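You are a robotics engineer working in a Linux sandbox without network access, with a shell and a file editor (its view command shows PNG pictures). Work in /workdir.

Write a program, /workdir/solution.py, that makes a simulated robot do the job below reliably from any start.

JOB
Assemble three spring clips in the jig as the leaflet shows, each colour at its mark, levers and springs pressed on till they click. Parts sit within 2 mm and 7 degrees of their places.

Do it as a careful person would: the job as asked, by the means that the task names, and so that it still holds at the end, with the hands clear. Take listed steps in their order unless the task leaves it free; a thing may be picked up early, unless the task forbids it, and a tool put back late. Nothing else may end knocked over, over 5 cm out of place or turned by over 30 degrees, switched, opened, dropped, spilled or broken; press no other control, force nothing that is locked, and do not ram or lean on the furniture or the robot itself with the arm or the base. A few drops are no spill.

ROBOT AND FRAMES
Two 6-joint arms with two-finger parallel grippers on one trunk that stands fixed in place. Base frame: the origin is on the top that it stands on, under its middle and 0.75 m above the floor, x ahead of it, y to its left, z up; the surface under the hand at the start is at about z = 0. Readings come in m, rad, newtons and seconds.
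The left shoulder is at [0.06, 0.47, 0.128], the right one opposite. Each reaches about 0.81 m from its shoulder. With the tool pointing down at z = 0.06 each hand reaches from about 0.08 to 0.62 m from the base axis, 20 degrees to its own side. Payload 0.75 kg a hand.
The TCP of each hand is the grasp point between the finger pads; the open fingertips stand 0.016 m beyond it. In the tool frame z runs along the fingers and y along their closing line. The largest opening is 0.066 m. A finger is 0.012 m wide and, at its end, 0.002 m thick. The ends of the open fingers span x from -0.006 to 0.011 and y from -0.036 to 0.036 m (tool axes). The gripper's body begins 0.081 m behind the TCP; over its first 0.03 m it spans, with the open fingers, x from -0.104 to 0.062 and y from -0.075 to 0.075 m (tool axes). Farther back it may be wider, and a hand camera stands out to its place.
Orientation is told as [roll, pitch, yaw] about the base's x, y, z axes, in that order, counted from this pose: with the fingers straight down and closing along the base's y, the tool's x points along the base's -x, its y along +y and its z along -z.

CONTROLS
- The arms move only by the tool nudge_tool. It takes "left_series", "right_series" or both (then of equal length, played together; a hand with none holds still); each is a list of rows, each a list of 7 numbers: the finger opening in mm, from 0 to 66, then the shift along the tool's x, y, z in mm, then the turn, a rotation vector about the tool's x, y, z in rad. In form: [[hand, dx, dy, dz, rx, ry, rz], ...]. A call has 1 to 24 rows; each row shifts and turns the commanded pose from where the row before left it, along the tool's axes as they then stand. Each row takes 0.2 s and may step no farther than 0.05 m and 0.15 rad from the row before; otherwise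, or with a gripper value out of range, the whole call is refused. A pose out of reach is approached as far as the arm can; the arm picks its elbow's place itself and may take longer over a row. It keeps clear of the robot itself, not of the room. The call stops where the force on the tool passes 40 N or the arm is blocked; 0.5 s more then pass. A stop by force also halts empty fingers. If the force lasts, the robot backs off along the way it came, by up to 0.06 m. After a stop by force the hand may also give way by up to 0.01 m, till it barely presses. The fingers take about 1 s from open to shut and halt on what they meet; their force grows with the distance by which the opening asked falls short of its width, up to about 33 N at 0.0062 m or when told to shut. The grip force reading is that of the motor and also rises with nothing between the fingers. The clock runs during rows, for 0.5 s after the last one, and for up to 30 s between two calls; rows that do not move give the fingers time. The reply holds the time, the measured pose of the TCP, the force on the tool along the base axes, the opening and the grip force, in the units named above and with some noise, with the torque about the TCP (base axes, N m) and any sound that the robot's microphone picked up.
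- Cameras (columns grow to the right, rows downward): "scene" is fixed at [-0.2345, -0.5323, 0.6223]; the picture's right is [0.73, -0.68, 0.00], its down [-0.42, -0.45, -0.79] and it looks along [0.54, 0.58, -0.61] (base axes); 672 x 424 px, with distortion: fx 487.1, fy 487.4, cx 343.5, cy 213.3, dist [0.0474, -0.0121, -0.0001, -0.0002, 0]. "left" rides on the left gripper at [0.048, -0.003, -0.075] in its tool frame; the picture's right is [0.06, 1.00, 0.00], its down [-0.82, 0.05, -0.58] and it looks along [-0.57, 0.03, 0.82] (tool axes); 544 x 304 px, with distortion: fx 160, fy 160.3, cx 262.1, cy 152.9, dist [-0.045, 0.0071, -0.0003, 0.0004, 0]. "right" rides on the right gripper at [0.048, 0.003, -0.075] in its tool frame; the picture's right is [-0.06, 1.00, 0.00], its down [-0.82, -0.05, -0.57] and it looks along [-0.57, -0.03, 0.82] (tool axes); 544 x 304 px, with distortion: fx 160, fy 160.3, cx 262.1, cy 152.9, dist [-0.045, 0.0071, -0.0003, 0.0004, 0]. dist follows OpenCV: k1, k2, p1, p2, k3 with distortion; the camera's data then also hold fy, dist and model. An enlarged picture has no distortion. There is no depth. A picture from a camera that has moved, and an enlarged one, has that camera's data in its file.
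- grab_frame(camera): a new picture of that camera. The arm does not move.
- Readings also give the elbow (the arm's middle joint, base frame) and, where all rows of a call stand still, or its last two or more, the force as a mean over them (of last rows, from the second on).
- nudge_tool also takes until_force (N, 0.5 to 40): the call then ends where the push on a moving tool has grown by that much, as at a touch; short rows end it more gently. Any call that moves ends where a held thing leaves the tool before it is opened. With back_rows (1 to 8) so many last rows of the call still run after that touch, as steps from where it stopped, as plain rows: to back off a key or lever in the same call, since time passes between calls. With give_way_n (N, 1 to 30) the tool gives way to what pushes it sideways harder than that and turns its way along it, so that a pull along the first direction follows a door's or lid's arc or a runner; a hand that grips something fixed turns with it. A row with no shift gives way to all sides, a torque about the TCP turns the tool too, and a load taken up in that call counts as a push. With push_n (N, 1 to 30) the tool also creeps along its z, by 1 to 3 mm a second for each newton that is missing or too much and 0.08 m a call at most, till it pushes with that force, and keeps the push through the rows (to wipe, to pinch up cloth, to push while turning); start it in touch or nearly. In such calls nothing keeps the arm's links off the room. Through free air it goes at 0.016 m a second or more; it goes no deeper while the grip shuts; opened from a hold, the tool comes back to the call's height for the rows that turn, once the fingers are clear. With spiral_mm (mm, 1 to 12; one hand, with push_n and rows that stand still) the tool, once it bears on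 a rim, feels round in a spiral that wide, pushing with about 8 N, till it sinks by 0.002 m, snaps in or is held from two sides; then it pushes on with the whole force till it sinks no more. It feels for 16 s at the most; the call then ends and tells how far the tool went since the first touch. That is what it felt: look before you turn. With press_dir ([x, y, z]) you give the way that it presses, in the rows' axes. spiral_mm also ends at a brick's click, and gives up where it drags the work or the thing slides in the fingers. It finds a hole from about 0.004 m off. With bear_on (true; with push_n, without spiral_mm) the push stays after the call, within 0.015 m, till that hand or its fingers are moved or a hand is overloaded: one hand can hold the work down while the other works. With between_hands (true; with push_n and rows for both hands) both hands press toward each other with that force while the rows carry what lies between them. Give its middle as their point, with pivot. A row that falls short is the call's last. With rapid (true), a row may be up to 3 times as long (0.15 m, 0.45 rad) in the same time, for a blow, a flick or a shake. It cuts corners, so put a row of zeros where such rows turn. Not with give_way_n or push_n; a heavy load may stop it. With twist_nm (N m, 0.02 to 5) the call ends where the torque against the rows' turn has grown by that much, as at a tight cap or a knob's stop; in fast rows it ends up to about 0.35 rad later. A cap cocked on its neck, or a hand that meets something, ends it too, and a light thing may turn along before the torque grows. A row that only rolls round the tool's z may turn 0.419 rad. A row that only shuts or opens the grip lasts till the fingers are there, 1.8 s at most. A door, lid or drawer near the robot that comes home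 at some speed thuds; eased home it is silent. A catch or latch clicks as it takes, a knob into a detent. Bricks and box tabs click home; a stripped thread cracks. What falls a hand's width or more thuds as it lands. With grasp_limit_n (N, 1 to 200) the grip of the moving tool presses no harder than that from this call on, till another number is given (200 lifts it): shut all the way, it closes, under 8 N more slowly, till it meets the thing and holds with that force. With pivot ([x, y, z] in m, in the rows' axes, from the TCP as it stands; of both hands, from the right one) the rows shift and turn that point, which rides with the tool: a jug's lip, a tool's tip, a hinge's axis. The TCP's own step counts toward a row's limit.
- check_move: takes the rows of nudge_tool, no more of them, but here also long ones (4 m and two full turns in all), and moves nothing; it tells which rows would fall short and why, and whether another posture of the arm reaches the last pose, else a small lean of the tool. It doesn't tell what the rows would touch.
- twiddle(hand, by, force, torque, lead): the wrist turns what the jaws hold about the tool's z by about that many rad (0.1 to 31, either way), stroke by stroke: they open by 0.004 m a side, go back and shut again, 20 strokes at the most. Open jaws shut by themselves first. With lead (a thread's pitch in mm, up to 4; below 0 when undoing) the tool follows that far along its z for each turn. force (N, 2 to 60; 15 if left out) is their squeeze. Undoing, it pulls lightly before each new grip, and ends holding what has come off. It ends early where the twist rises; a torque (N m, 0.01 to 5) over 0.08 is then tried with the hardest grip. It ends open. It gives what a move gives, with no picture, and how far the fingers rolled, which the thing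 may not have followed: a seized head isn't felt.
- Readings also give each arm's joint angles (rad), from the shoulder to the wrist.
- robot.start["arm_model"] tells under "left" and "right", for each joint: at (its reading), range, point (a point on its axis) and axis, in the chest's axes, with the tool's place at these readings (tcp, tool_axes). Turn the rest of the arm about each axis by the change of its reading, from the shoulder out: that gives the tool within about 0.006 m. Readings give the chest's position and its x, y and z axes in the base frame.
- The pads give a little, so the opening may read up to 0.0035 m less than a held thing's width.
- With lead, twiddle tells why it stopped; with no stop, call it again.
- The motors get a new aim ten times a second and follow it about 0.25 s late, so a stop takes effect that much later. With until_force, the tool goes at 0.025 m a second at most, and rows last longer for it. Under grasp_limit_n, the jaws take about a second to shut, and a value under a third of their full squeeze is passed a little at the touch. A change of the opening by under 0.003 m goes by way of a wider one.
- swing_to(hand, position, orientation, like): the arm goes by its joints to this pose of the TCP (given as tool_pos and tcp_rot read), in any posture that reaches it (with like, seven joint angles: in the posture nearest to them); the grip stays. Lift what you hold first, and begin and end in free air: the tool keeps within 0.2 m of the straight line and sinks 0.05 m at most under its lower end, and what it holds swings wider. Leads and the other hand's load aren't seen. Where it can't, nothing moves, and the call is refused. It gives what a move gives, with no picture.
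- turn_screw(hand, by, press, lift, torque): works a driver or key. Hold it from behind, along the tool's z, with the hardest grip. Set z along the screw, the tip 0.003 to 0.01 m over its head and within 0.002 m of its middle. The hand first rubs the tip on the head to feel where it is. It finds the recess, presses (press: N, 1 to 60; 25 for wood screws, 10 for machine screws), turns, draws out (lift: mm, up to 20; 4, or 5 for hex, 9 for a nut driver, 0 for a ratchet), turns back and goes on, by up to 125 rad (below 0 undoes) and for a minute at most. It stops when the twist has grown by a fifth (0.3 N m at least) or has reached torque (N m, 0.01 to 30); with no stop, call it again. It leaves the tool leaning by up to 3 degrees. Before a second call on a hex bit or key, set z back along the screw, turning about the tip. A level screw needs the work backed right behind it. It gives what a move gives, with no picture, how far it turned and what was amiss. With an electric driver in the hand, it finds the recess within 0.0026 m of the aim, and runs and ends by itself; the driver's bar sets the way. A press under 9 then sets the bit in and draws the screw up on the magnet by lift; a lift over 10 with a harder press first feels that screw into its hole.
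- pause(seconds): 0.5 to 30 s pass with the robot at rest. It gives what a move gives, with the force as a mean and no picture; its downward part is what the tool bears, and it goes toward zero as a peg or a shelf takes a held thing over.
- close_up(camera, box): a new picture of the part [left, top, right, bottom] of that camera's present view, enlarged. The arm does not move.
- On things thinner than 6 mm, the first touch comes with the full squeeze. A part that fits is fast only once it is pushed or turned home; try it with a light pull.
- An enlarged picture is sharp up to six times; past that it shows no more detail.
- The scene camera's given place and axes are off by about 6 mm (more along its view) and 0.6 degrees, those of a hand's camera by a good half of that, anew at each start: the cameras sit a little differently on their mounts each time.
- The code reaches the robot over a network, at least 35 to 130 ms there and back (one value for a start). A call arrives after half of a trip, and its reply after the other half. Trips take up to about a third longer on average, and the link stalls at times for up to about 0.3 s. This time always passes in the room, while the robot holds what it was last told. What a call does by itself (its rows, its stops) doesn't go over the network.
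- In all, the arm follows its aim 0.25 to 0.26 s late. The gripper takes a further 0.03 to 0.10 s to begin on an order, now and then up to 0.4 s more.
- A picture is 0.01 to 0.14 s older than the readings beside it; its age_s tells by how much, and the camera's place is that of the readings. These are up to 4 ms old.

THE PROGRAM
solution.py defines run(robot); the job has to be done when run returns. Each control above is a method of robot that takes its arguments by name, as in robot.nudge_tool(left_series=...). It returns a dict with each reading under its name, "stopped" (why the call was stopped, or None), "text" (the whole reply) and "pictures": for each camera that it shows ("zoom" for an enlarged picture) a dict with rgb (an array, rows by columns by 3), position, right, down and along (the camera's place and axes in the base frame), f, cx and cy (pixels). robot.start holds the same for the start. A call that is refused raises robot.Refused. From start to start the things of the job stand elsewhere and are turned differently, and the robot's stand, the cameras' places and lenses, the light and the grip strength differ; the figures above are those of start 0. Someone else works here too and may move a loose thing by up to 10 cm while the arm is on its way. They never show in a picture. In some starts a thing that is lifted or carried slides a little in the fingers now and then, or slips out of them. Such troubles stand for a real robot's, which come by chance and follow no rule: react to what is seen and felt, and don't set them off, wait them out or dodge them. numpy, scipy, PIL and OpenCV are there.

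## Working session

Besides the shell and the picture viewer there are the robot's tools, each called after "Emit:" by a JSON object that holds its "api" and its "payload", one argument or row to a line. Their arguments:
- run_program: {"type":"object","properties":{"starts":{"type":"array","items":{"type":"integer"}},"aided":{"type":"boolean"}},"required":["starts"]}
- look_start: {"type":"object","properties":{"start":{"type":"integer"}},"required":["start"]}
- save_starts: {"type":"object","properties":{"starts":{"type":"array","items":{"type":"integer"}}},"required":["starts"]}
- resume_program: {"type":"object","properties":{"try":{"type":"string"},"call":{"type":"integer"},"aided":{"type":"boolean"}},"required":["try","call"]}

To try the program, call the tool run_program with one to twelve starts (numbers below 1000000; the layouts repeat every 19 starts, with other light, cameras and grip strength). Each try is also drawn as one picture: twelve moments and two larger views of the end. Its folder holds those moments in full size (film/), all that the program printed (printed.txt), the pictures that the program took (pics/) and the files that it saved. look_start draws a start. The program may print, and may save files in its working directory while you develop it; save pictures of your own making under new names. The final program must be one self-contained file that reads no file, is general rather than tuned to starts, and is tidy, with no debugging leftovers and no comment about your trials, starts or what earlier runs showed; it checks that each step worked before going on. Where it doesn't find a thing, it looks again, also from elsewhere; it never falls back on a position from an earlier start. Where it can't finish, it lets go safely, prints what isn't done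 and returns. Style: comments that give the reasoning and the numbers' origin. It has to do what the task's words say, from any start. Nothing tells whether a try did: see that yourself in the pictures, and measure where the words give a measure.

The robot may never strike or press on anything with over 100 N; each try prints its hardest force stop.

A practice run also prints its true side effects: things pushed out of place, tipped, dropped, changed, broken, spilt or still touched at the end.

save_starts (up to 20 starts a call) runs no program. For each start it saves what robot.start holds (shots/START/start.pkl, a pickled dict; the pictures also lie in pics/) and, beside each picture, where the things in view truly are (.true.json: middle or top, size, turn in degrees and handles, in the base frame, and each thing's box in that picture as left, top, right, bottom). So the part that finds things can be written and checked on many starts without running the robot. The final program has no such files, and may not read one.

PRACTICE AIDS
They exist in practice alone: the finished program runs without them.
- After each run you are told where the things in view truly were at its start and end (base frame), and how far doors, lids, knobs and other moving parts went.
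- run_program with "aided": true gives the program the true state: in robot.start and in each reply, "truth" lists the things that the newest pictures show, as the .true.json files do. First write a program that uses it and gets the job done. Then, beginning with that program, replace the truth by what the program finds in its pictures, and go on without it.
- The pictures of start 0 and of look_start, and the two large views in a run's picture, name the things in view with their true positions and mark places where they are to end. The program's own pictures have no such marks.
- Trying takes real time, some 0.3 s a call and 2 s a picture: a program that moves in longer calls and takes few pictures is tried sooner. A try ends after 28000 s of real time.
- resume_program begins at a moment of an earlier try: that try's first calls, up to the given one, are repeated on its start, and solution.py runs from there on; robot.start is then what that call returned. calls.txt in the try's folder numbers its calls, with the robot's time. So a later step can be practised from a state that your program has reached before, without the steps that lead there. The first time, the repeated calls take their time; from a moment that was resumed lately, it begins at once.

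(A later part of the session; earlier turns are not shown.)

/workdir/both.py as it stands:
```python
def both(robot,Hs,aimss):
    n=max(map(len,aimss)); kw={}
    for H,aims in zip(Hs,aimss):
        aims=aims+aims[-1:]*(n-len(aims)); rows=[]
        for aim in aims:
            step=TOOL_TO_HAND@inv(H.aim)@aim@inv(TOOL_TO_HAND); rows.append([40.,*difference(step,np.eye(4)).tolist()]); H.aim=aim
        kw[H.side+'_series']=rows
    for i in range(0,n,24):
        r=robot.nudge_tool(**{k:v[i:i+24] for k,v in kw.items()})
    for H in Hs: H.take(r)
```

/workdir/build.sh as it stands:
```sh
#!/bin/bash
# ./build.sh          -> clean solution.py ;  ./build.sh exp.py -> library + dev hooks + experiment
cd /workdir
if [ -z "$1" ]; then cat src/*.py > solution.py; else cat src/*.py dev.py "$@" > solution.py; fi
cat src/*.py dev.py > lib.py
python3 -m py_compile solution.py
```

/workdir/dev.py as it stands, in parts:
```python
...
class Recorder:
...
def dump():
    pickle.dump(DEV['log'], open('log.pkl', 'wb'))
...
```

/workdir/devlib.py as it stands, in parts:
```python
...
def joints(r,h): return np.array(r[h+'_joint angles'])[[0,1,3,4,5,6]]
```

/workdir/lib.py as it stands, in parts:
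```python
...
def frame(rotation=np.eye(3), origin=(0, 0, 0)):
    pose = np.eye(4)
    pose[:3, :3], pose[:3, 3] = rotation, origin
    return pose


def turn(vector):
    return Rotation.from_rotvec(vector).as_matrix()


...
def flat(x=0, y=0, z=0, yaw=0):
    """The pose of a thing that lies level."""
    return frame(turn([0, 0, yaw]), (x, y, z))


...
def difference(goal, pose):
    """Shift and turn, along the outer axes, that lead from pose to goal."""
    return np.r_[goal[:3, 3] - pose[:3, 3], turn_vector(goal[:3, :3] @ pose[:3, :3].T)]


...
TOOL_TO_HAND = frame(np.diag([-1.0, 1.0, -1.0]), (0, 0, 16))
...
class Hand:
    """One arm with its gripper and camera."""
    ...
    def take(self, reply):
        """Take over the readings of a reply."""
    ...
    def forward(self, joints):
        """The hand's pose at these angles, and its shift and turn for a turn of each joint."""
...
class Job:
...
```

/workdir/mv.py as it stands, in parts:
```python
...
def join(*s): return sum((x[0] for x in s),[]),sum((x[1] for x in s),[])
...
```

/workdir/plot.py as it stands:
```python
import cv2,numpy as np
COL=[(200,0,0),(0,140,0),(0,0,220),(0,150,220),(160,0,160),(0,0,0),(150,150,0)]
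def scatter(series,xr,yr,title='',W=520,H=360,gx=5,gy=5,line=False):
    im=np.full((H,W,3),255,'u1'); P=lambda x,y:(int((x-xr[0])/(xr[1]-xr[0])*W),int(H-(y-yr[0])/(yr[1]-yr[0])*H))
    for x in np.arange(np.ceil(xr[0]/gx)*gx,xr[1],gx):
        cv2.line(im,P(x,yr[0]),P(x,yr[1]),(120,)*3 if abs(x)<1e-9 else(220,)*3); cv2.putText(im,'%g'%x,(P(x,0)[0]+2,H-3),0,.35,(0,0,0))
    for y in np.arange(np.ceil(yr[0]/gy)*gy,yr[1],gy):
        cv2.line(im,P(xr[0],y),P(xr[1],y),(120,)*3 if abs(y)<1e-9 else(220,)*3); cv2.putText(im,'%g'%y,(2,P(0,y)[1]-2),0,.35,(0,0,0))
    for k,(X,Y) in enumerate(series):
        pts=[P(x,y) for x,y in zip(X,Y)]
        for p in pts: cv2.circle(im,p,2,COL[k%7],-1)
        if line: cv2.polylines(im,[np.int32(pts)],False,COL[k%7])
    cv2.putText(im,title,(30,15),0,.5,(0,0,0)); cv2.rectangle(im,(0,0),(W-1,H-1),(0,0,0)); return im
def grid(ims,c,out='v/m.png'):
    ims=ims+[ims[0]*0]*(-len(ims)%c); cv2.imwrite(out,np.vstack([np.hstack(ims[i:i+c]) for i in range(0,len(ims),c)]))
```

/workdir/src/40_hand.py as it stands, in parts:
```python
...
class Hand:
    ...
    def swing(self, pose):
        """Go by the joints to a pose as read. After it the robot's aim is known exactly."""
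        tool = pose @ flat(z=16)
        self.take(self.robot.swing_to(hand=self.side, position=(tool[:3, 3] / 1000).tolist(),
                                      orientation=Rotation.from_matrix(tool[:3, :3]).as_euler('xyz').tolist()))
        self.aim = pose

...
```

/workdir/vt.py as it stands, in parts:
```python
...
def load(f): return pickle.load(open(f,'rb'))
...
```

View /workdir/v/m.png

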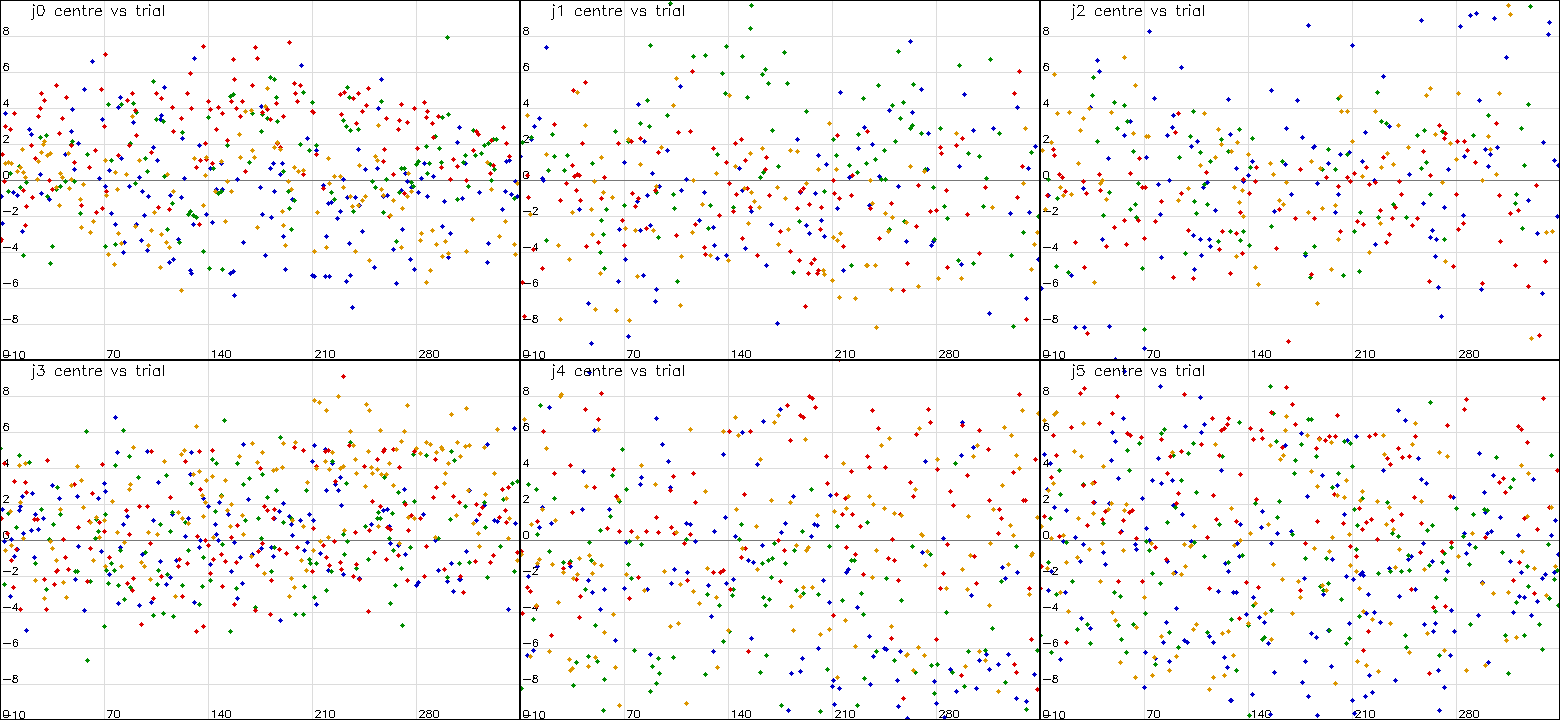

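```bash
cd /workdir && python3 - <<'E'
from plot import *; import pickle
np.set_printoptions(precision=2,suppress=True,linewidth=200)
D=[[o for o in pickle.load(open(f'runs/016_start{s}/step.pkl','rb')) if o[0]==side] for s in(5,18) for side in('left','right')]
DR=np.array([1.8,17,5.5,1.7,3.5,2])
for j in (0,2,3,4,5):
    print('joint',j)
    for d in D[:3]:
        A=[];b=[]
        for i in range(1,len(d)):
            o=d[i]
            if abs(o[3][j])>(1.5 if j==0 else 2.5) and d[i-1][1]==o[1]:
                step=o[2]-o[5]
                A.append(np.r_[1,np.sign(o[3][j]),step,o[3]]); b.append(o[2][j]-o[4][j]-o[3][j])
        A=np.array(A);b=np.array(b); x=np.linalg.lstsq(A,b,rcond=None)[0]
        print('  c,D',x[:2],'step',x[2:8],'moved',x[8:],'rms %.2f -> %.2f'%((b-np.sign(A[:,1])*DR[j]).std(),(b-A@x).std()))
d=D[0]
for o in d[100:125]: print(np.round(o[2]-o[4],1),np.round(o[3],1))
E
```

```text
joint 0
  c,D [-0.86  1.03] step [ 0.52  0.01 -0.02 -0.01 -0.01 -0.03] moved [-0.74 -0.02  0.    0.09 -0.02 -0.06] rms 2.91 -> 1.68
  c,D [ 0.86 -0.12] step [ 0.63 -0.    0.03  0.06  0.01 -0.01] moved [-0.59 -0.03 -0.08  0.01 -0.06 -0.03] rms 2.56 -> 1.33
  c,D [2.05 0.58] step [ 0.44  0.01  0.01 -0.07  0.03 -0.  ] moved [-0.52 -0.02 -0.04  0.04 -0.   -0.11] rms 2.29 -> 1.19
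joint 2
  c,D [0.29 3.73] step [ 0.21  0.    0.36  0.09 -0.08 -0.08] moved [-0.25  0.03 -0.52 -0.05  0.23  0.06] rms 4.56 -> 2.99
  c,D [0.11 7.43] step [-0.1  -0.01  0.16 -0.08 -0.1   0.14] moved [ 0.28  0.12 -0.52  0.05  0.38 -0.2 ] rms 3.63 -> 2.34
  c,D [-1.42  6.53] step [-0.09 -0.    0.2   0.04 -0.18  0.06] moved [ 0.08 -0.01 -0.47 -0.02  0.34 -0.09] rms 2.62 -> 1.81
joint 3
  c,D [0.47 1.73] step [ 0.04 -0.    0.    0.37  0.   -0.03] moved [ 0.15 -0.01 -0.03 -0.48  0.01  0.13] rms 2.39 -> 1.54
  c,D [0.46 1.2 ] step [-0.02 -0.01 -0.    0.48 -0.01  0.  ] moved [ 0.14  0.02 -0.02 -0.54 -0.01  0.1 ] rms 2.80 -> 1.63
  c,D [0.51 0.41] step [-0.   -0.   -0.01  0.53 -0.03  0.04] moved [ 0.08 -0.04 -0.01 -0.53  0.04 -0.01] rms 2.71 -> 1.64
joint 4
  c,D [-1.97 -0.22] step [-0.08 -0.01 -0.03 -0.12  0.44 -0.07] moved [ 0.18  0.09  0.14  0.25 -0.47  0.05] rms 5.39 -> 3.05
  c,D [-2.6   0.47] step [ 0.18 -0.03 -0.05  0.07  0.48 -0.05] moved [-0.22  0.13  0.29 -0.07 -0.51 -0.01] rms 4.42 -> 2.41
  c,D [1.12 1.29] step [ 0.12  0.02  0.02 -0.01  0.55 -0.08] moved [-0.08 -0.06 -0.    0.03 -0.7   0.1 ] rms 4.29 -> 2.22
joint 5
  c,D [-1.39  0.81] step [ 0.1  -0.   -0.04 -0.02 -0.02  0.45] moved [-0.45  0.03  0.11  0.03  0.07 -0.57] rms 4.68 -> 2.50
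  c,D [-0.58  1.61] step [ 0.12  0.01  0.01 -0.04  0.05  0.43] moved [-0.5  -0.04  0.   -0.05 -0.08 -0.57] rms 3.99 -> 2.21
  c,D [2.21 0.53] step [ 0.12 -0.01 -0.01 -0.04  0.11  0.48] moved [-0.38  0.   -0.01  0.02 -0.1  -0.49] rms 3.83 -> 2.01
[ 4.6  0.   0.   6.2 11.9  0. ] [ 3.7 -0.5  0.1  2.3  4.   1.2]
[ 0.   0.   0.   0.  -9.2 -3.3] [ 0.2 -0.   0.7 -0.4 -8.6  0.3]
[-1.1  0.  13.5  3.5 11.2  8.5] [-0.1 -1.   6.1  5.3 10.1  6.6]
[-5.4 21.3  5.   6.1  5.   0. ] [-5.4  0.5  2.6  3.4  0.1  0.9]
[ -0.2  12.1 -15.7   0.  -10.    0. ] [-0.4  0.8 -5.3  0.3 -4.9 -2.2]
[-0.7  0.   0.   4.7  0.  -0.8] [ 0.1  0.1 -0.6  0.3 -1.6  0. ]
[-3.1  0.  -6.2  0.  -1.6 -6. ] [-2.4 -0.6 -2.9 -0.   0.8 -1.8]
[ 2.5 13.3  4.3 -4.7  4.7  0. ] [ 0.7  0.5 -0.5 -6.2 -0.3 -0.3]
[  0.  -21.3   7.9   6.9  -4.2   0. ] [-1.5 -9.5  5.7  6.4 -1.3 -5.9]
[  0.   19.9 -14.5  -0.2   0.    0. ] [-1.8  3.5 -4.8 -0.1 -0.2 -4. ]
[ 2.  10.5 11.  -1.2  0.   6.1] [-1.   0.2  5.9  0.9  0.  -0.6]
[ 0.   0.  -1.8  0.   4.3  0. ] [-3.3 -0.6  0.3  0.6  1.9 -4.4]
[  0.   22.8   0.    4.7 -11.5   0. ] [ 0.1  5.8 -0.7  5.5 -8.9 -0.3]
[ 0.   0.  14.5  0.  -9.5  0. ] [ 1.3 -0.6  9.2 -0.2 -4.2  1.4]
[ 0.   0.   9.6  5.4  0.  10.6] [ 2.8  0.5  7.4  0.9 -0.9 14. ]
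[  6.5  17.8  14.5 -10.2 -10.2   0. ] [ 5.5  1.3 12.7 -6.4 -7.5  0.4]
[-3.7  0.   0.  -3.4  1.9  0. ] [ 0.6 -0.1  1.2 -3.2 -1.3  1.7]
[  0.   15.1 -12.1   3.7   8.5   5.9] [ 2.6  0.3 -0.7  0.9  0.1  9.6]
[ -1.9   0.  -13.5   0.   10.4  -9.6] [ 1.4 -0.4 -6.3 -0.9  7.  -1. ]
[ 0.   0.  -4.3  3.8  0.  -2. ] [ 0.2 -0.3 -0.5  3.2 -0.  -0.2]
[  0.    0.  -10.8   0.7  10.4   1.9] [ 1.5 -0.  -1.6 -1.2  0.   2.8]
[ 0.  22.6  0.   0.   0.7  0. ] [-1.3  7.8 -0.7  1.1  0.  -1.3]
[-7.4  0.  -8.5  3.9  0.  -6.1] [-4.6  0.6 -0.2  1.8 -0.3 -8. ]
[6.6 0.  4.7 0.  0.  0. ] [ 2.4 -0.4  0.   1.8  0.2 -2.5]
[ -5.  -26.1  -2.9   0.    2.7   0. ] [-3.3 -8.4 -0.7 -0.9  0.1  4.5]
```

```bash
cd /workdir && python3 - <<'E'
from plot import *; import pickle
np.set_printoptions(precision=2,suppress=True,linewidth=200)
D=[[o for o in pickle.load(open(f'runs/016_start{s}/step.pkl','rb')) if o[0]==side] for s in(5,18) for side in('left','right')]
ims=[]
for d in D[:2]:
  for j in (0,3):
    lag=np.array([o[2][j]-o[3][j] for o in d]); lead=np.array([o[2][j] for o in d]); q=np.cumsum([o[3][j] for o in d])
    i=np.arange(70,140)
    ims.append(scatter([(i,q[i]-q[70]),(i,q[i]-q[70]+lag[i])],(70,140),(-25,25),'j%d q (blue), aim (green)'%j,W=780,H=380,gx=5,gy=5,line=True))
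grid(ims,2)
E
```

```text
(no output)
```

View /workdir/v/m.png

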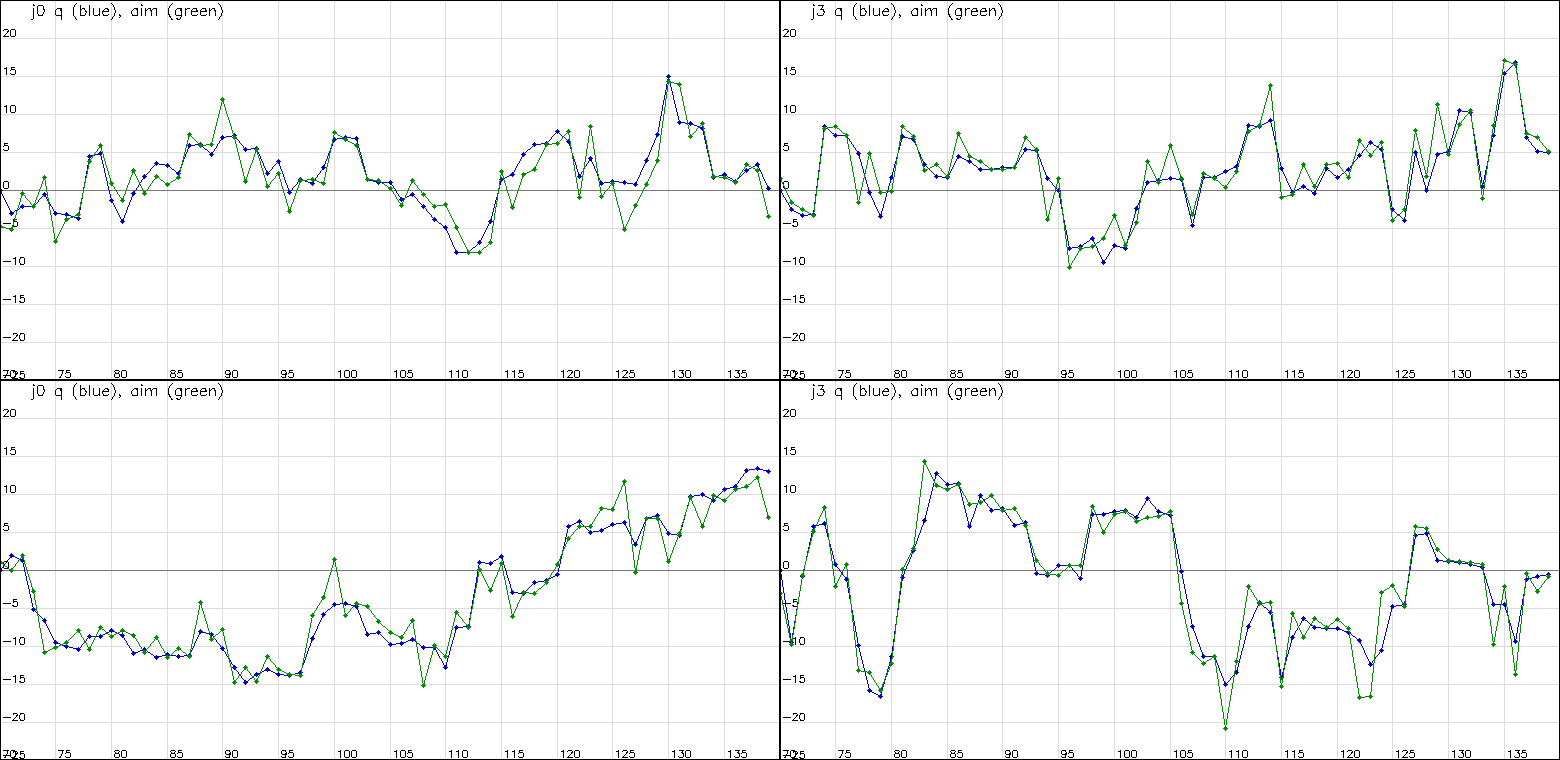

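```bash
cd /workdir && cat > an9.py <<'E'
from lib import *
from plot import *
def trace(run,side):
    log=pickle.load(open(f'runs/{run}/log.pkl','rb'))
    class R: start=log[0][2]
    H=Hand(R(),side); aim=H.aim; out=[]
    def ik(T,q):
        for _ in range(4):
            P,J=H.forward(q); q=q+np.linalg.solve(J,difference(T,P))
        return q
    q0=ik(H.read,H.joints); qa0=q0
    for i,(n,kw,r) in enumerate(log):
        if n=='swing_to' and kw['hand']==side:
            aim=frame(Rotation.from_euler('xyz',kw['orientation']).as_matrix(),np.array(kw['position'])*1e3)@flat(z=-16)
        if n=='nudge_tool':
            for w in kw.get(side+'_series',[]): aim=aim@inv(TOOL_TO_HAND)@frame(turn(w[4:]),w[1:4])@TOOL_TO_HAND
        if n in('nudge_tool','swing_to','pause'):
            H.take(r); q=ik(H.read,H.joints); qa=ik(aim,q)
            out.append(dict(i=i,aim=aim,read=H.read,J=H.jacobian,q=q*1e3,qa=qa*1e3,mv=(q-q0)*1e3,step=(qa-qa0)*1e3,r=r,n=len(kw.get(side+'_series',[])))); q0,qa0=q,qa
    return out
if __name__=='__main__':
  for run,side in(('016_start5','left'),('016_start18','right')):
    T=[o for o in trace(run,side) if o['n']==2]
    for j in(0,3,5):
        S=[o for o in T if abs(o['mv'][j])>1.5]
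        b=np.array([o['qa'][j]-o['q'][j] for o in S]); sg=np.array([np.sign(o['mv'][j]) for o in S])
        def test(name,X):
            A=np.c_[np.ones(len(b)),sg,X]; x=np.linalg.lstsq(A,b,rcond=None)[0]; print(run,j,'%-14s'%name,'rms %.2f'%(b-A@x).std(),x.round(2))
        test('none',np.zeros((len(b),0)))
        test('sign step',[np.sign(o['step'][j]) for o in S])
        test('steps',[o['step'] for o in S])
        test('lags',[np.delete(o['qa']-o['q'],j) for o in S])
        for up,ur in((1,1e-2),(2,np.radians(1)),(.5,np.radians(.5))):
            X=[]
            for o in S:
                t=o['aim']@flat(z=16); p=t[:3,3]; e=Rotation.from_matrix(t[:3,:3]).as_euler('xyz')
                dp=np.round(p/up)*up-p; de=np.round(e/ur)*ur-e
                X.append([np.linalg.solve(o['J'],np.r_[dp,0,0,0])[j]*1e3,np.linalg.solve(o['J'],np.r_[0,0,0,de])[j]*1e3])
            test('round %g'%up,X)
E
python3 an9.py
```

```text
016_start5 0 none           rms 2.37 [-0.76  0.11]
016_start5 0 sign step      rms 2.31 [-0.75 -0.64  0.92]
016_start5 0 steps          rms 2.19 [-0.73 -1.13  0.29 -0.    0.01 -0.   -0.01 -0.04]
016_start5 0 lags           rms 1.65 [-0.12  1.03  0.   -0.   -0.14  0.06  0.41]
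016_start5 0 round 1        rms 2.37 [-0.75  0.11 -0.04  0.07]
016_start5 0 round 2        rms 2.37 [-0.76  0.11 -0.    0.02]
016_start5 0 round 0.5      rms 2.29 [-0.81  0.13 -1.1  -0.29]
016_start5 3 none           rms 2.48 [0.59 0.99]
016_start5 3 sign step      rms 2.17 [ 0.5  -0.27  1.73]
016_start5 3 steps          rms 1.99 [ 0.44 -0.68  0.07 -0.01 -0.    0.3   0.04  0.01]
016_start5 3 lags           rms 2.14 [-0.28  1.24 -0.12 -0.02 -0.    0.04 -0.32]
016_start5 3 round 1        rms 2.47 [ 0.6   0.99 -1.69  0.04]
016_start5 3 round 2        rms 2.45 [ 0.58  1.   -3.86  0.05]
016_start5 3 round 0.5      rms 2.46 [ 0.59  0.97 -7.06 -0.12]
016_start5 5 none           rms 3.89 [-1.32 -0.52]
016_start5 5 sign step      rms 3.58 [-1.35 -1.61  1.88]
016_start5 5 steps          rms 3.25 [-1.37 -2.13 -0.19  0.01  0.01 -0.02  0.01  0.35]
016_start5 5 lags           rms 2.99 [-0.41  0.47  0.92  0.   -0.04 -0.5   0.03]
016_start5 5 round 1        rms 3.87 [-1.31 -0.51  0.21  0.09]
016_start5 5 round 2        rms 3.89 [-1.32 -0.52 -0.07  0.02]
016_start5 5 round 0.5      rms 3.87 [-1.3  -0.47 -1.04 -0.03]
016_start18 0 none           rms 2.14 [-0.78  1.04]
016_start18 0 sign step      rms 2.09 [-0.74 -0.12  1.24]
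016_start18 0 steps          rms 2.00 [-0.77  0.12  0.18 -0.01 -0.04 -0.03 -0.04 -0.03]
016_start18 0 lags           rms 1.65 [-1.05  1.62 -0.02 -0.07 -0.27 -0.08  0.25]
016_start18 0 round 1        rms 2.11 [-0.72  1.07  0.19  0.14]
016_start18 0 round 2        rms 2.12 [-0.77  1.06  0.11 -0.05]
016_start18 0 round 0.5      rms 2.13 [-0.79  1.02  0.55 -0.02]
016_start18 3 none           rms 2.62 [2.24 0.74]
016_start18 3 sign step      rms 2.55 [ 2.23 -0.1   1.05]
016_start18 3 steps          rms 2.35 [ 2.13 -0.67  0.04  0.    0.01  0.25  0.    0.  ]
016_start18 3 lags           rms 2.39 [ 1.95  0.87 -0.31  0.01 -0.    0.01 -0.2 ]
016_start18 3 round 1        rms 2.58 [2.19 0.81 0.11 0.15]
016_start18 3 round 2        rms 2.62 [ 2.24  0.74 -2.37 -0.01]
016_start18 3 round 0.5      rms 2.62 [ 2.25  0.75  0.78 -0.03]
016_start18 5 none           rms 3.58 [-0.66  0.03]
016_start18 5 sign step      rms 3.45 [-0.63 -0.7   1.19]
016_start18 5 steps          rms 3.11 [-0.42 -1.44 -0.15 -0.    0.03  0.02 -0.06  0.29]
016_start18 5 lags           rms 3.24 [ 0.48  0.52  0.37  0.01  0.04 -0.41  0.04]
016_start18 5 round 1        rms 3.58 [-0.66  0.02 -0.07  0.  ]
016_start18 5 round 2        rms 3.55 [-0.61 -0.04  0.22  0.02]
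016_start18 5 round 0.5      rms 3.55 [-0.66  0.06 -0.94 -0.02]
```

```bash
cd /workdir && cat > exp.py <<'E'
def run(robot):
    robot=Recorder(robot)
    try:
        J=Job(robot); Hs=J.hands
        for H,s in zip(Hs,(1,-1)): H.swing(flat(260,150*s,100))
        Q=[]
        for H in Hs:
            q=H.joints.copy(); q[1]-=.02; q[2]-=.005; Q.append(q)
        def go(d): both(robot,Hs,[[H.forward(q+np.array(d)*1e-3)[0]]*2 for H,q in zip(Hs,Q)])
        tri=np.r_[0:14,14:-14:-1,-14:1]
        for i in range(8): go(np.zeros(6))
        for j in (0,3,5,4):
            for t in tri: go(np.eye(6)[j]*t)
        for t in (10,-10,10,-10,10,0,-10,0,5,-5,12,-12): go(np.eye(6)[1]*t)
        for t in tri: go(np.eye(6)[2]*t*1.5)
        for t in tri: go(np.eye(6)[1]*t*3)
    finally: dump()
E
./build.sh both.py exp.py
```

```text
(no output)
```

Emit:
{"api": "run_program", "payload": {
  "starts": [5]
}}

```text
start 5: the program ran to its end; ended at 370 s after 364 calls; force stops 0; side effects: none; picture: runs/017_start5/film.png
truly, at the start (base frame, m): large clip base middle [0.321, 0.269, 0.021], turned -27.0 degrees; large clip base middle [0.298, 0.227, 0.021], turned 148.0 degrees; large clip base middle [0.28, 0.181, 0.021], turned -31.0 degrees; red clip lever middle [0.154, -0.196, 0.017], turned -23.0 degrees; large clip spring middle [0.348, 0.043, 0.006], turned -169.0 degrees; yellow clip lever middle [0.125, -0.237, 0.017], turned -17.0 degrees; large clip spring middle [0.347, -0.149, 0.006], turned -64.0 degrees; blue clip lever middle [0.16, -0.148, 0.017], turned 162.0 degrees; large clip spring middle [0.3, -0.177, 0.006], turned -85.0 degrees; ribbed parts board middle [0.3, 0.225, 0.008], turned -119.0 degrees; leaflet middle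 [0.544, -0.014, 0.133], turned -80.0 degrees; ribbed parts board middle [0.146, -0.194, 0.008], turned -110.0 degrees; brass thumb nut middle [0.245, 0.45, 0.009], turned 90.0 degrees; brass thumb nut middle [0.18, 0.45, 0.009], turned 90.0 degrees; thick black washer middle [0.41, 0.463, 0.016], turned -90.0 degrees; copper sprue bush middle [0.41, 0.515, 0.019], turned -90.0 degrees
truly, at the end (base frame, m): large clip base middle [0.321, 0.269, 0.021], turned -27.0 degrees; large clip base middle [0.298, 0.227, 0.021], turned 148.0 degrees; large clip base middle [0.28, 0.181, 0.021], turned -31.0 degrees; red clip lever middle [0.154, -0.196, 0.017], turned -23.0 degrees; large clip spring middle [0.348, 0.043, 0.006], turned -169.0 degrees; yellow clip lever middle [0.125, -0.237, 0.017], turned -17.0 degrees; large clip spring middle [0.347, -0.149, 0.006], turned -64.0 degrees; blue clip lever middle [0.16, -0.148, 0.017], turned 162.0 degrees; large clip spring middle [0.3, -0.177, 0.006], turned -85.0 degrees; ribbed parts board middle [0.3, 0.225, 0.008], turned -119.0 degrees; ribbed parts board middle [0.146, -0.194, 0.008], turned -110.0 degrees; leaflet middle [0.544, -0.014, 0.133], turned -80.0 degrees; brass thumb nut middle [0.245, 0.45, 0.009], turned 90.0 degrees; brass thumb nut middle [0.18, 0.45, 0.009], turned 90.0 degrees; thick black washer middle [0.41, 0.463, 0.016], turned -90.0 degrees; brass core insert middle [0.25, 0.525, 0.008], turned -80.0 degrees
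```

```bash
cd /workdir && python3 - <<'E'
from an9 import *
ims=[]
for side in('left','right'):
    T=[o for o in trace('017_start5',side) if o['n']==2]
    q=np.array([o['q'] for o in T]); qa=np.array([o['qa'] for o in T]); i=np.arange(len(T))
    for j in (0,3,5,4,2,1):
        r=45 if j==1 else 22
        ims.append(scatter([(i,q[:,j]-qa[0,j]-(20 if j==1 else 0)),(i,qa[:,j]-qa[0,j])],(0,len(T)),(-r,r),side+' j%d'%j,W=900,H=190,gx=57,gy=10,line=True))
grid([ims[k//2+6*(k%2)] for k in range(12)],2)
E
```

```text
(no output)
```

View /workdir/v/m.png

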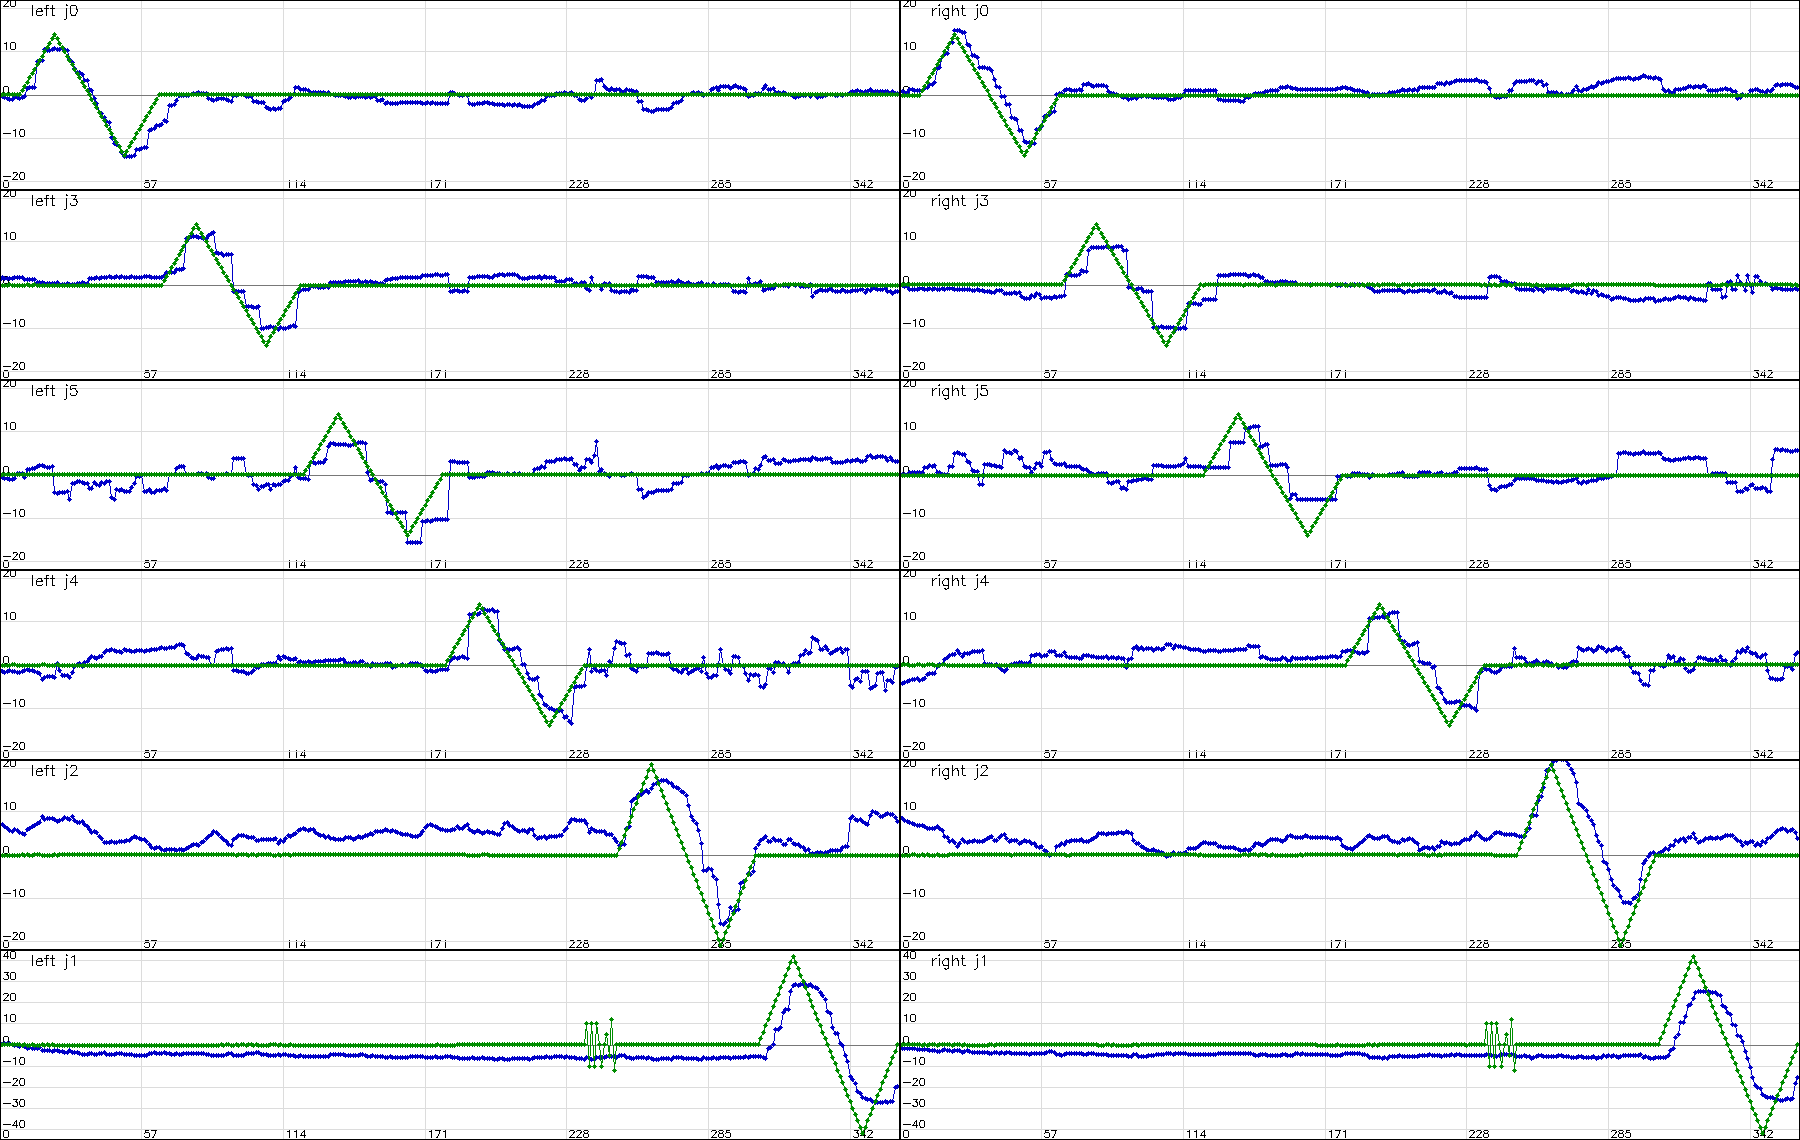

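```bash
cd /workdir && python3 - <<'E'
from an9 import *
f=lambda v:' '.join('%5.1f'%x for x in v)
T=trace('015_start5','left')
for o in T[11:22]+T[37:44]: print(o['i'],o['n'],f(o['qa']-o['q']))
T=[o for o in trace('017_start5','left') if o['n']==2]
q=np.array([o['q'] for o in T]); qa=np.array([o['qa'] for o in T])
for i in list(range(0,36))+list(range(64,100)):
    o=T[i]; t=o['aim']@flat(z=16); r=o['read']@flat(z=16)
    print(i,'aim',f((qa[i]-qa[0])[[0,3]]),'q',f(q[i]-qa[0]),'|',f(t[:3,3]),f(Rotation.from_matrix(t[:3,:3]).as_euler('xyz')*1e3),'|',f(r[:3,3]),f(Rotation.from_matrix(r[:3,:3]).as_euler('xyz')*1e3),'| F',f(o['r']['left_mean force']) if 'left_mean force' in o['r'] else '')
E
```

```text
12 6   6.7   7.5   1.2   2.7  -9.4   5.6
13 15  -3.4 -24.2  -7.7   4.0  -2.4  -2.9
14 15   1.5   6.3   8.3   7.0  -1.4  -1.3
15 15  -2.7 -23.3  -3.2   6.5  -3.5  -2.6
16 15   1.1  11.1   9.4   7.7   1.3  -1.7
17 0   1.0   8.5   8.3   8.5  -0.2  -2.5
18 0   0.6   7.3   6.1   8.1  -1.3  -2.7
19 0   0.5   5.2   4.4   7.7  -1.7  -2.7
20 0   0.6   2.8   3.9   7.8  -3.6  -2.7
21 0   0.6  -0.4   4.5   8.1  -3.2  -2.8
22 0   0.8  -1.5   4.7   7.8  -3.7  -2.6
38 13   0.7   9.9   4.4   7.8   2.8  -2.2
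39 0  -0.1   8.0   5.2   7.8   0.3  -1.9
40 0  -0.7   7.3   4.5   7.7  -0.6  -2.2
41 0  -0.8   5.8   3.7   7.8  -1.7  -2.3
42 0  -1.3   3.8   3.9   6.7  -3.2  -1.5
43 0  -1.5   2.3   3.9   6.7  -3.5  -2.2
44 0  -1.7   1.9   3.2   6.7  -2.9  -2.3
0 aim   0.0   0.0 q  -0.0  20.7   7.0   1.4  -1.2  -0.4 | 261.1 149.6 125.4 -15.6 -14.8   3.5 | 259.8 151.2 115.6   6.2   0.2   3.4 | F 
1 aim   0.0  -0.0 q  -0.4  20.1   7.0   1.7  -1.5  -0.6 | 261.1 149.6 125.4 -15.6 -14.8   3.5 | 259.9 151.2 115.8   5.4   0.0   3.6 | F  -0.3   0.1  -1.6
2 aim   0.0  -0.0 q  -0.7  20.7   6.5   1.6  -1.8  -0.8 | 261.1 149.6 125.4 -15.6 -14.8   3.5 | 260.1 151.1 115.7   5.3  -0.1   3.7 | F  -0.1   0.2  -1.5
3 aim   0.0  -0.0 q  -0.9  20.5   6.1   1.5  -1.4  -0.9 | 261.1 149.6 125.4 -15.6 -14.8   3.5 | 260.2 151.1 115.9   5.1  -0.3   3.8 | F  -0.3  -0.1  -1.6
4 aim   0.0   0.0 q  -0.9  20.6   5.6   1.5  -1.3  -0.9 | 261.1 149.6 125.4 -15.6 -14.8   3.5 | 260.3 151.0 116.0   4.9  -0.5   3.8 | F  -0.1  -0.3  -1.3
5 aim   0.0  -0.0 q  -1.1  20.2   5.5   1.4  -1.4  -1.1 | 261.1 149.6 125.4 -15.6 -14.8   3.5 | 260.4 151.0 116.2   4.3  -0.9   3.8 | F  -0.0  -0.3  -1.5
6 aim   0.0  -0.0 q  -0.5  19.7   5.8   1.8  -1.5  -0.7 | 261.1 149.6 125.4 -15.6 -14.8   3.5 | 260.1 150.9 116.3   3.9  -0.7   3.7 | F   0.1  -0.3  -1.0
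7 aim   0.0  -0.0 q  -0.6  19.6   5.6   1.8  -1.8   0.4 | 261.1 149.6 125.4 -15.6 -14.8   3.5 | 260.2 150.8 116.4   3.4  -1.1   4.9 | F   0.3  -0.3  -1.1
8 aim   0.0  -0.0 q  -0.8  19.5   5.3   1.7  -1.6   0.3 | 261.1 149.6 125.4 -15.6 -14.8   3.5 | 260.3 150.8 116.5   3.3  -1.2   5.0 | F  -0.1   0.4  -0.9
9 aim   1.0  -0.0 q  -0.6  19.5   4.9   1.7  -1.5   0.4 | 260.7 149.4 125.4 -15.6 -14.8   2.5 | 260.3 150.7 116.6   3.1  -1.3   4.9 | F 
10 aim   2.0  -0.0 q  -0.4  19.4   4.8   1.2  -1.3  -0.6 | 260.4 149.2 125.4 -15.6 -14.8   1.5 | 260.3 150.7 116.7   3.2  -1.8   3.5 | F 
11 aim   3.0   0.0 q   1.5  18.6   5.9   1.3  -1.2   1.3 | 260.1 149.0 125.4 -15.6 -14.8   0.5 | 259.5 150.6 116.7   3.6  -1.5   3.5 | F 
12 aim   4.0  -0.0 q   1.7  18.6   6.2   1.3  -1.3   1.4 | 259.8 148.8 125.4 -15.6 -14.8  -0.5 | 259.4 150.6 116.6   3.7  -1.4   3.4 | F 
13 aim   5.0  -0.0 q   1.8  18.3   6.6   1.4  -1.3   1.4 | 259.5 148.6 125.4 -15.6 -14.8  -1.5 | 259.3 150.7 116.6   3.8  -1.3   3.4 | F 
14 aim   6.0   0.0 q   1.8  18.5   6.8   1.4  -1.5   1.4 | 259.1 148.4 125.4 -15.6 -14.8  -2.5 | 259.3 150.7 116.5   3.8  -1.3   3.4 | F 
15 aim   7.0  -0.0 q   7.7  18.6   7.3   0.6  -1.9   2.1 | 258.8 148.2 125.4 -15.6 -14.8  -3.5 | 257.5 149.7 116.3   4.5  -1.7  -2.1 | F 
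16 aim   8.0  -0.0 q   7.9  18.6   7.6   0.6  -2.0   2.2 | 258.5 148.0 125.4 -15.6 -14.8  -4.5 | 257.4 149.7 116.2   4.6  -1.6  -2.2 | F 
17 aim   9.0  -0.0 q   7.9  17.6   8.9   0.7  -3.3   2.2 | 258.2 147.8 125.4 -15.6 -14.8  -5.5 | 257.3 149.8 116.2   3.8  -2.1  -2.2 | F 
18 aim  10.0  -0.0 q  10.5  17.6   8.2   0.4  -3.0   1.9 | 257.9 147.6 125.4 -15.6 -14.8  -6.5 | 256.6 149.2 116.4   3.6  -2.5  -5.1 | F 
19 aim  11.0  -0.0 q  10.3  17.2   8.4   0.4  -2.8   1.8 | 257.5 147.4 125.4 -15.6 -14.8  -7.5 | 256.6 149.3 116.5   3.6  -2.5  -5.1 | F 
20 aim  12.0  -0.0 q  10.3  17.2   8.4   0.4  -2.8   1.8 | 257.2 147.2 125.4 -15.6 -14.8  -8.5 | 256.6 149.3 116.5   3.6  -2.5  -5.1 | F 
21 aim  13.0  -0.0 q  10.5  17.1   8.6   0.4  -2.8   1.9 | 256.9 147.0 125.4 -15.6 -14.8  -9.5 | 256.5 149.3 116.5   3.6  -2.4  -5.2 | F 
22 aim  14.0  -0.0 q  10.8  17.3   8.3   0.3  -2.8  -3.9 | 256.6 146.8 125.4 -15.6 -14.8 -10.5 | 256.5 149.2 116.5   3.6  -2.6 -11.4 | F 
23 aim  13.0  -0.0 q  10.5  17.2   7.7   0.6   0.3  -4.2 | 256.9 147.0 125.4 -15.6 -14.8  -9.5 | 256.3 149.6 116.7   5.5  -1.0 -11.2 | F 
24 aim  12.0  -0.0 q  10.5  16.8   7.9   0.2  -1.3  -4.1 | 257.2 147.2 125.4 -15.6 -14.8  -8.5 | 256.5 149.4 116.8   4.2  -2.4 -11.3 | F 
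25 aim  11.0  -0.0 q  10.7  16.7   8.3   0.2  -2.4  -4.0 | 257.5 147.4 125.4 -15.6 -14.8  -7.5 | 256.5 149.3 116.7   3.6  -2.7 -11.3 | F 
26 aim  10.0  -0.0 q  10.5  16.5   8.6   0.2  -2.3  -4.1 | 257.9 147.6 125.4 -15.6 -14.8  -6.5 | 256.5 149.4 116.7   3.7  -2.7 -11.3 | F 
27 aim   9.0  -0.0 q  10.3  16.7   8.4   0.2  -2.4  -3.8 | 258.2 147.8 125.4 -15.6 -14.8  -5.5 | 256.6 149.4 116.7   3.6  -2.6 -10.7 | F 
28 aim   8.0  -0.0 q   8.3  17.3   8.3   0.2  -2.8  -5.7 | 258.5 148.0 125.4 -15.6 -14.8  -4.5 | 257.3 149.7 116.5   3.7  -2.7 -10.6 | F 
29 aim   7.0  -0.0 q   7.6  16.5   9.0   0.1  -1.7  -2.1 | 258.8 148.2 125.4 -15.6 -14.8  -3.5 | 257.3 150.2 116.6   4.6  -2.2  -6.4 | F 
30 aim   6.0  -0.0 q   6.0  16.4   8.1   0.2  -0.3  -1.9 | 259.1 148.4 125.4 -15.6 -14.8  -2.5 | 257.8 150.5 116.9   4.8  -1.9  -4.6 | F 
31 aim   5.0  -0.0 q   5.2  16.2   7.6   0.3   0.1  -1.5 | 259.5 148.6 125.4 -15.6 -14.8  -1.5 | 258.1 150.6 117.1   4.6  -2.0  -3.3 | F 
32 aim   4.0  -0.0 q   5.2  16.0   7.5   0.3   0.2  -1.5 | 259.8 148.8 125.4 -15.6 -14.8  -0.5 | 258.1 150.6 117.2   4.5  -2.1  -3.3 | F 
33 aim   3.0  -0.0 q   4.8  15.6   7.7   0.5  -0.3  -1.7 | 260.1 149.0 125.4 -15.6 -14.8   0.5 | 258.2 150.6 117.3   3.7  -2.3  -3.1 | F 
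34 aim   2.0  -0.0 q   3.4  15.3   7.0   0.3   0.7  -1.9 | 260.4 149.2 125.4 -15.6 -14.8   1.5 | 258.7 150.9 117.6   3.8  -2.4  -1.9 | F 
35 aim   1.0  -0.0 q   3.3  15.5   6.5   0.3   0.8  -1.9 | 260.7 149.4 125.4 -15.6 -14.8   2.5 | 258.8 150.8 117.7   3.6  -2.6  -1.8 | F 
64 aim   0.0  -0.0 q  -7.0  15.9   1.7   1.8   3.8  -3.7 | 261.1 149.6 125.4 -15.6 -14.8   3.5 | 262.3 152.0 118.9   1.6  -2.1   7.2 | F 
65 aim   0.0  -0.0 q  -6.9  15.9   1.3   1.9   3.9  -3.6 | 261.1 149.6 125.4 -15.6 -14.8   3.5 | 262.3 151.9 119.0   1.4  -2.2   7.2 | F  -1.1   2.0  -1.3
66 aim   0.0   1.0 q  -5.9  16.3   1.1   2.2   3.7  -3.1 | 260.9 149.5 125.4 -16.1 -14.0   3.8 | 262.0 151.6 118.9   1.3  -2.0   6.9 | F 
67 aim   0.0   2.0 q  -6.1  16.2   1.3   2.8   3.7  -3.5 | 260.8 149.4 125.4 -16.6 -13.2   4.1 | 261.9 151.6 118.9   1.0  -1.4   6.8 | F 
68 aim   0.0   3.0 q  -2.4  15.9   1.3   2.9   4.0   0.0 | 260.6 149.3 125.4 -17.1 -12.4   4.4 | 260.7 150.9 119.0   0.9  -1.4   6.7 | F 
69 aim   0.0   4.0 q  -2.4  15.7   1.2   2.9   4.1   0.0 | 260.4 149.2 125.4 -17.6 -11.6   4.8 | 260.7 150.9 119.1   0.8  -1.4   6.7 | F 
70 aim   0.0   5.0 q  -2.2  15.6   1.4   3.0   4.2   0.2 | 260.3 149.1 125.4 -18.1 -10.8   5.1 | 260.6 150.9 119.1   0.9  -1.3   6.7 | F 
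71 aim   0.0   6.0 q  -1.2  16.1   1.0   3.7   4.4   1.6 | 260.1 149.0 125.4 -18.6 -10.0   5.4 | 260.2 150.6 119.0   0.9  -0.5   7.4 | F 
72 aim   0.0   7.0 q  -0.2  15.6   1.3   3.7   4.7   2.0 | 260.0 148.9 125.4 -19.1  -9.2   5.7 | 259.8 150.5 119.1   0.9  -0.5   6.7 | F 
73 aim   0.0   8.0 q  -0.2  15.6   1.3   3.7   4.7   2.0 | 259.8 148.8 125.4 -19.6  -8.4   6.1 | 259.8 150.5 119.1   0.9  -0.5   6.7 | F 
74 aim   0.0   9.0 q  -0.1  15.8   1.0   3.7   4.6   2.0 | 259.6 148.7 125.4 -20.1  -7.6   6.4 | 259.8 150.4 119.1   0.8  -0.5   6.7 | F 
75 aim   0.0  10.0 q  -0.1  15.9   1.6  10.7   2.6   0.0 | 259.5 148.6 125.4 -20.6  -6.8   6.7 | 258.8 149.5 118.9  -3.8   4.4   7.0 | F 
76 aim   0.0  11.0 q  -0.1  16.1   1.7  10.7   2.4   0.0 | 259.3 148.5 125.4 -21.1  -6.0   7.0 | 258.8 149.5 118.8  -3.7   4.5   7.0 | F 
77 aim   0.0  12.0 q   0.1  15.8   2.1  11.2   1.6   0.0 | 259.2 148.4 125.4 -21.6  -5.2   7.3 | 258.7 149.4 118.8  -4.5   4.5   7.0 | F 
78 aim   0.0  13.0 q   0.3  15.9   2.4  11.3   1.5   0.1 | 259.0 148.3 125.4 -22.1  -4.4   7.7 | 258.6 149.4 118.7  -4.4   4.6   7.0 | F 
79 aim   0.0  14.0 q   0.3  15.9   2.4  11.3   1.5   0.1 | 258.8 148.2 125.4 -22.6  -3.5   8.0 | 258.6 149.4 118.7  -4.4   4.6   7.0 | F 
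80 aim   0.0  13.0 q   0.6  16.1   2.1  11.0   2.3   0.4 | 259.0 148.3 125.4 -22.1  -4.4   7.7 | 258.5 149.4 118.7  -3.7   4.7   6.8 | F 
81 aim   0.0  12.0 q   0.4  15.9   2.8  10.9   2.1   0.3 | 259.2 148.4 125.4 -21.6  -5.2   7.3 | 258.5 149.6 118.6  -3.4   4.8   6.9 | F 
82 aim   0.0  11.0 q   0.3  15.8   3.2  10.9   1.9   0.2 | 259.3 148.5 125.4 -21.1  -6.0   7.0 | 258.5 149.7 118.5  -3.2   4.9   6.9 | F 
83 aim   0.0  10.0 q   0.3  15.7   3.7  10.9   1.8   0.2 | 259.5 148.6 125.4 -20.6  -6.8   6.7 | 258.4 149.8 118.4  -3.0   5.1   6.9 | F 
84 aim   0.0   9.0 q  -0.9  15.3   4.2  11.5   1.8  -0.6 | 259.6 148.7 125.4 -20.1  -7.6   6.4 | 258.6 150.1 118.4  -3.2   5.6   7.4 | F 
85 aim   0.0   8.0 q  -1.0  15.2   4.7  11.9  -0.1  -0.7 | 259.8 148.8 125.4 -19.6  -8.4   6.1 | 258.7 149.9 118.3  -4.6   5.2   7.5 | F 
86 aim   0.0   7.0 q  -1.4  15.0   5.4  12.1  -0.2  -0.7 | 260.0 148.9 125.4 -19.1  -9.2   5.7 | 258.7 150.1 118.2  -4.4   5.5   8.0 | F 
87 aim   0.0   6.0 q  -1.0  15.1   5.2   7.4   3.1   0.2 | 260.1 149.0 125.4 -18.6 -10.0   5.4 | 259.0 151.0 118.2   0.6   3.5   7.0 | F 
88 aim   0.0   5.0 q  -0.7  15.2   4.8   7.2   3.3   0.2 | 260.3 149.1 125.4 -18.1 -10.8   5.1 | 259.0 150.9 118.3   0.6   3.2   6.6 | F 
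89 aim   0.0   4.0 q  -0.8  15.2   4.1   7.2   3.7   0.1 | 260.4 149.2 125.4 -17.6 -11.6   4.8 | 259.1 150.8 118.5   0.3   3.0   6.6 | F 
90 aim   0.0   3.0 q  -0.7  15.2   3.7   6.9   3.6   0.2 | 260.6 149.3 125.4 -17.1 -12.4   4.4 | 259.2 150.7 118.6   0.0   2.5   6.6 | F 
91 aim   0.0   2.0 q  -1.0  15.3   3.1   7.1   3.7   0.3 | 260.8 149.4 125.4 -16.6 -13.2   4.1 | 259.3 150.6 118.7  -0.3   2.6   7.0 | F 
92 aim   0.0   1.0 q  -1.2  15.8   2.5   7.0   3.6   0.1 | 260.9 149.5 125.4 -16.1 -14.0   3.8 | 259.5 150.5 118.7  -0.5   2.4   7.0 | F 
93 aim   0.0  -0.0 q  -1.4  15.8   2.2   7.0   3.9   0.0 | 261.1 149.6 125.4 -15.6 -14.8   3.5 | 259.6 150.5 118.8  -0.5   2.3   7.1 | F 
94 aim   0.0  -1.0 q  -0.2  15.0   3.6  -1.5  -1.2   3.7 | 261.2 149.7 125.4 -15.1 -15.6   3.1 | 260.9 150.6 118.7  -0.1  -6.9   6.7 | F 
95 aim   0.0  -2.0 q  -0.1  14.8   4.1  -1.5  -1.3   3.7 | 261.4 149.8 125.4 -14.6 -16.5   2.8 | 260.8 150.7 118.6   0.1  -6.7   6.7 | F 
96 aim   0.0  -3.0 q   0.0  14.9   4.4  -1.4  -1.5   3.9 | 261.5 149.9 125.4 -14.1 -17.3   2.5 | 260.7 150.7 118.5   0.2  -6.6   6.6 | F 
97 aim   0.0  -4.0 q   0.0  14.9   4.4  -1.4  -1.5   3.9 | 261.7 150.0 125.4 -13.6 -18.1   2.2 | 260.7 150.7 118.5   0.2  -6.6   6.6 | F 
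98 aim   0.0  -5.0 q   0.0  14.9   4.4  -1.4  -1.5   3.9 | 261.9 150.1 125.4 -13.1 -18.9   1.8 | 260.7 150.7 118.5   0.2  -6.6   6.6 | F 
99 aim   0.0  -6.0 q  -0.2  15.8   4.2  -4.9  -1.9   0.0 | 262.0 150.2 125.4 -12.6 -19.7   1.5 | 261.4 151.0 118.2   2.3  -9.1   1.9 | F 
```

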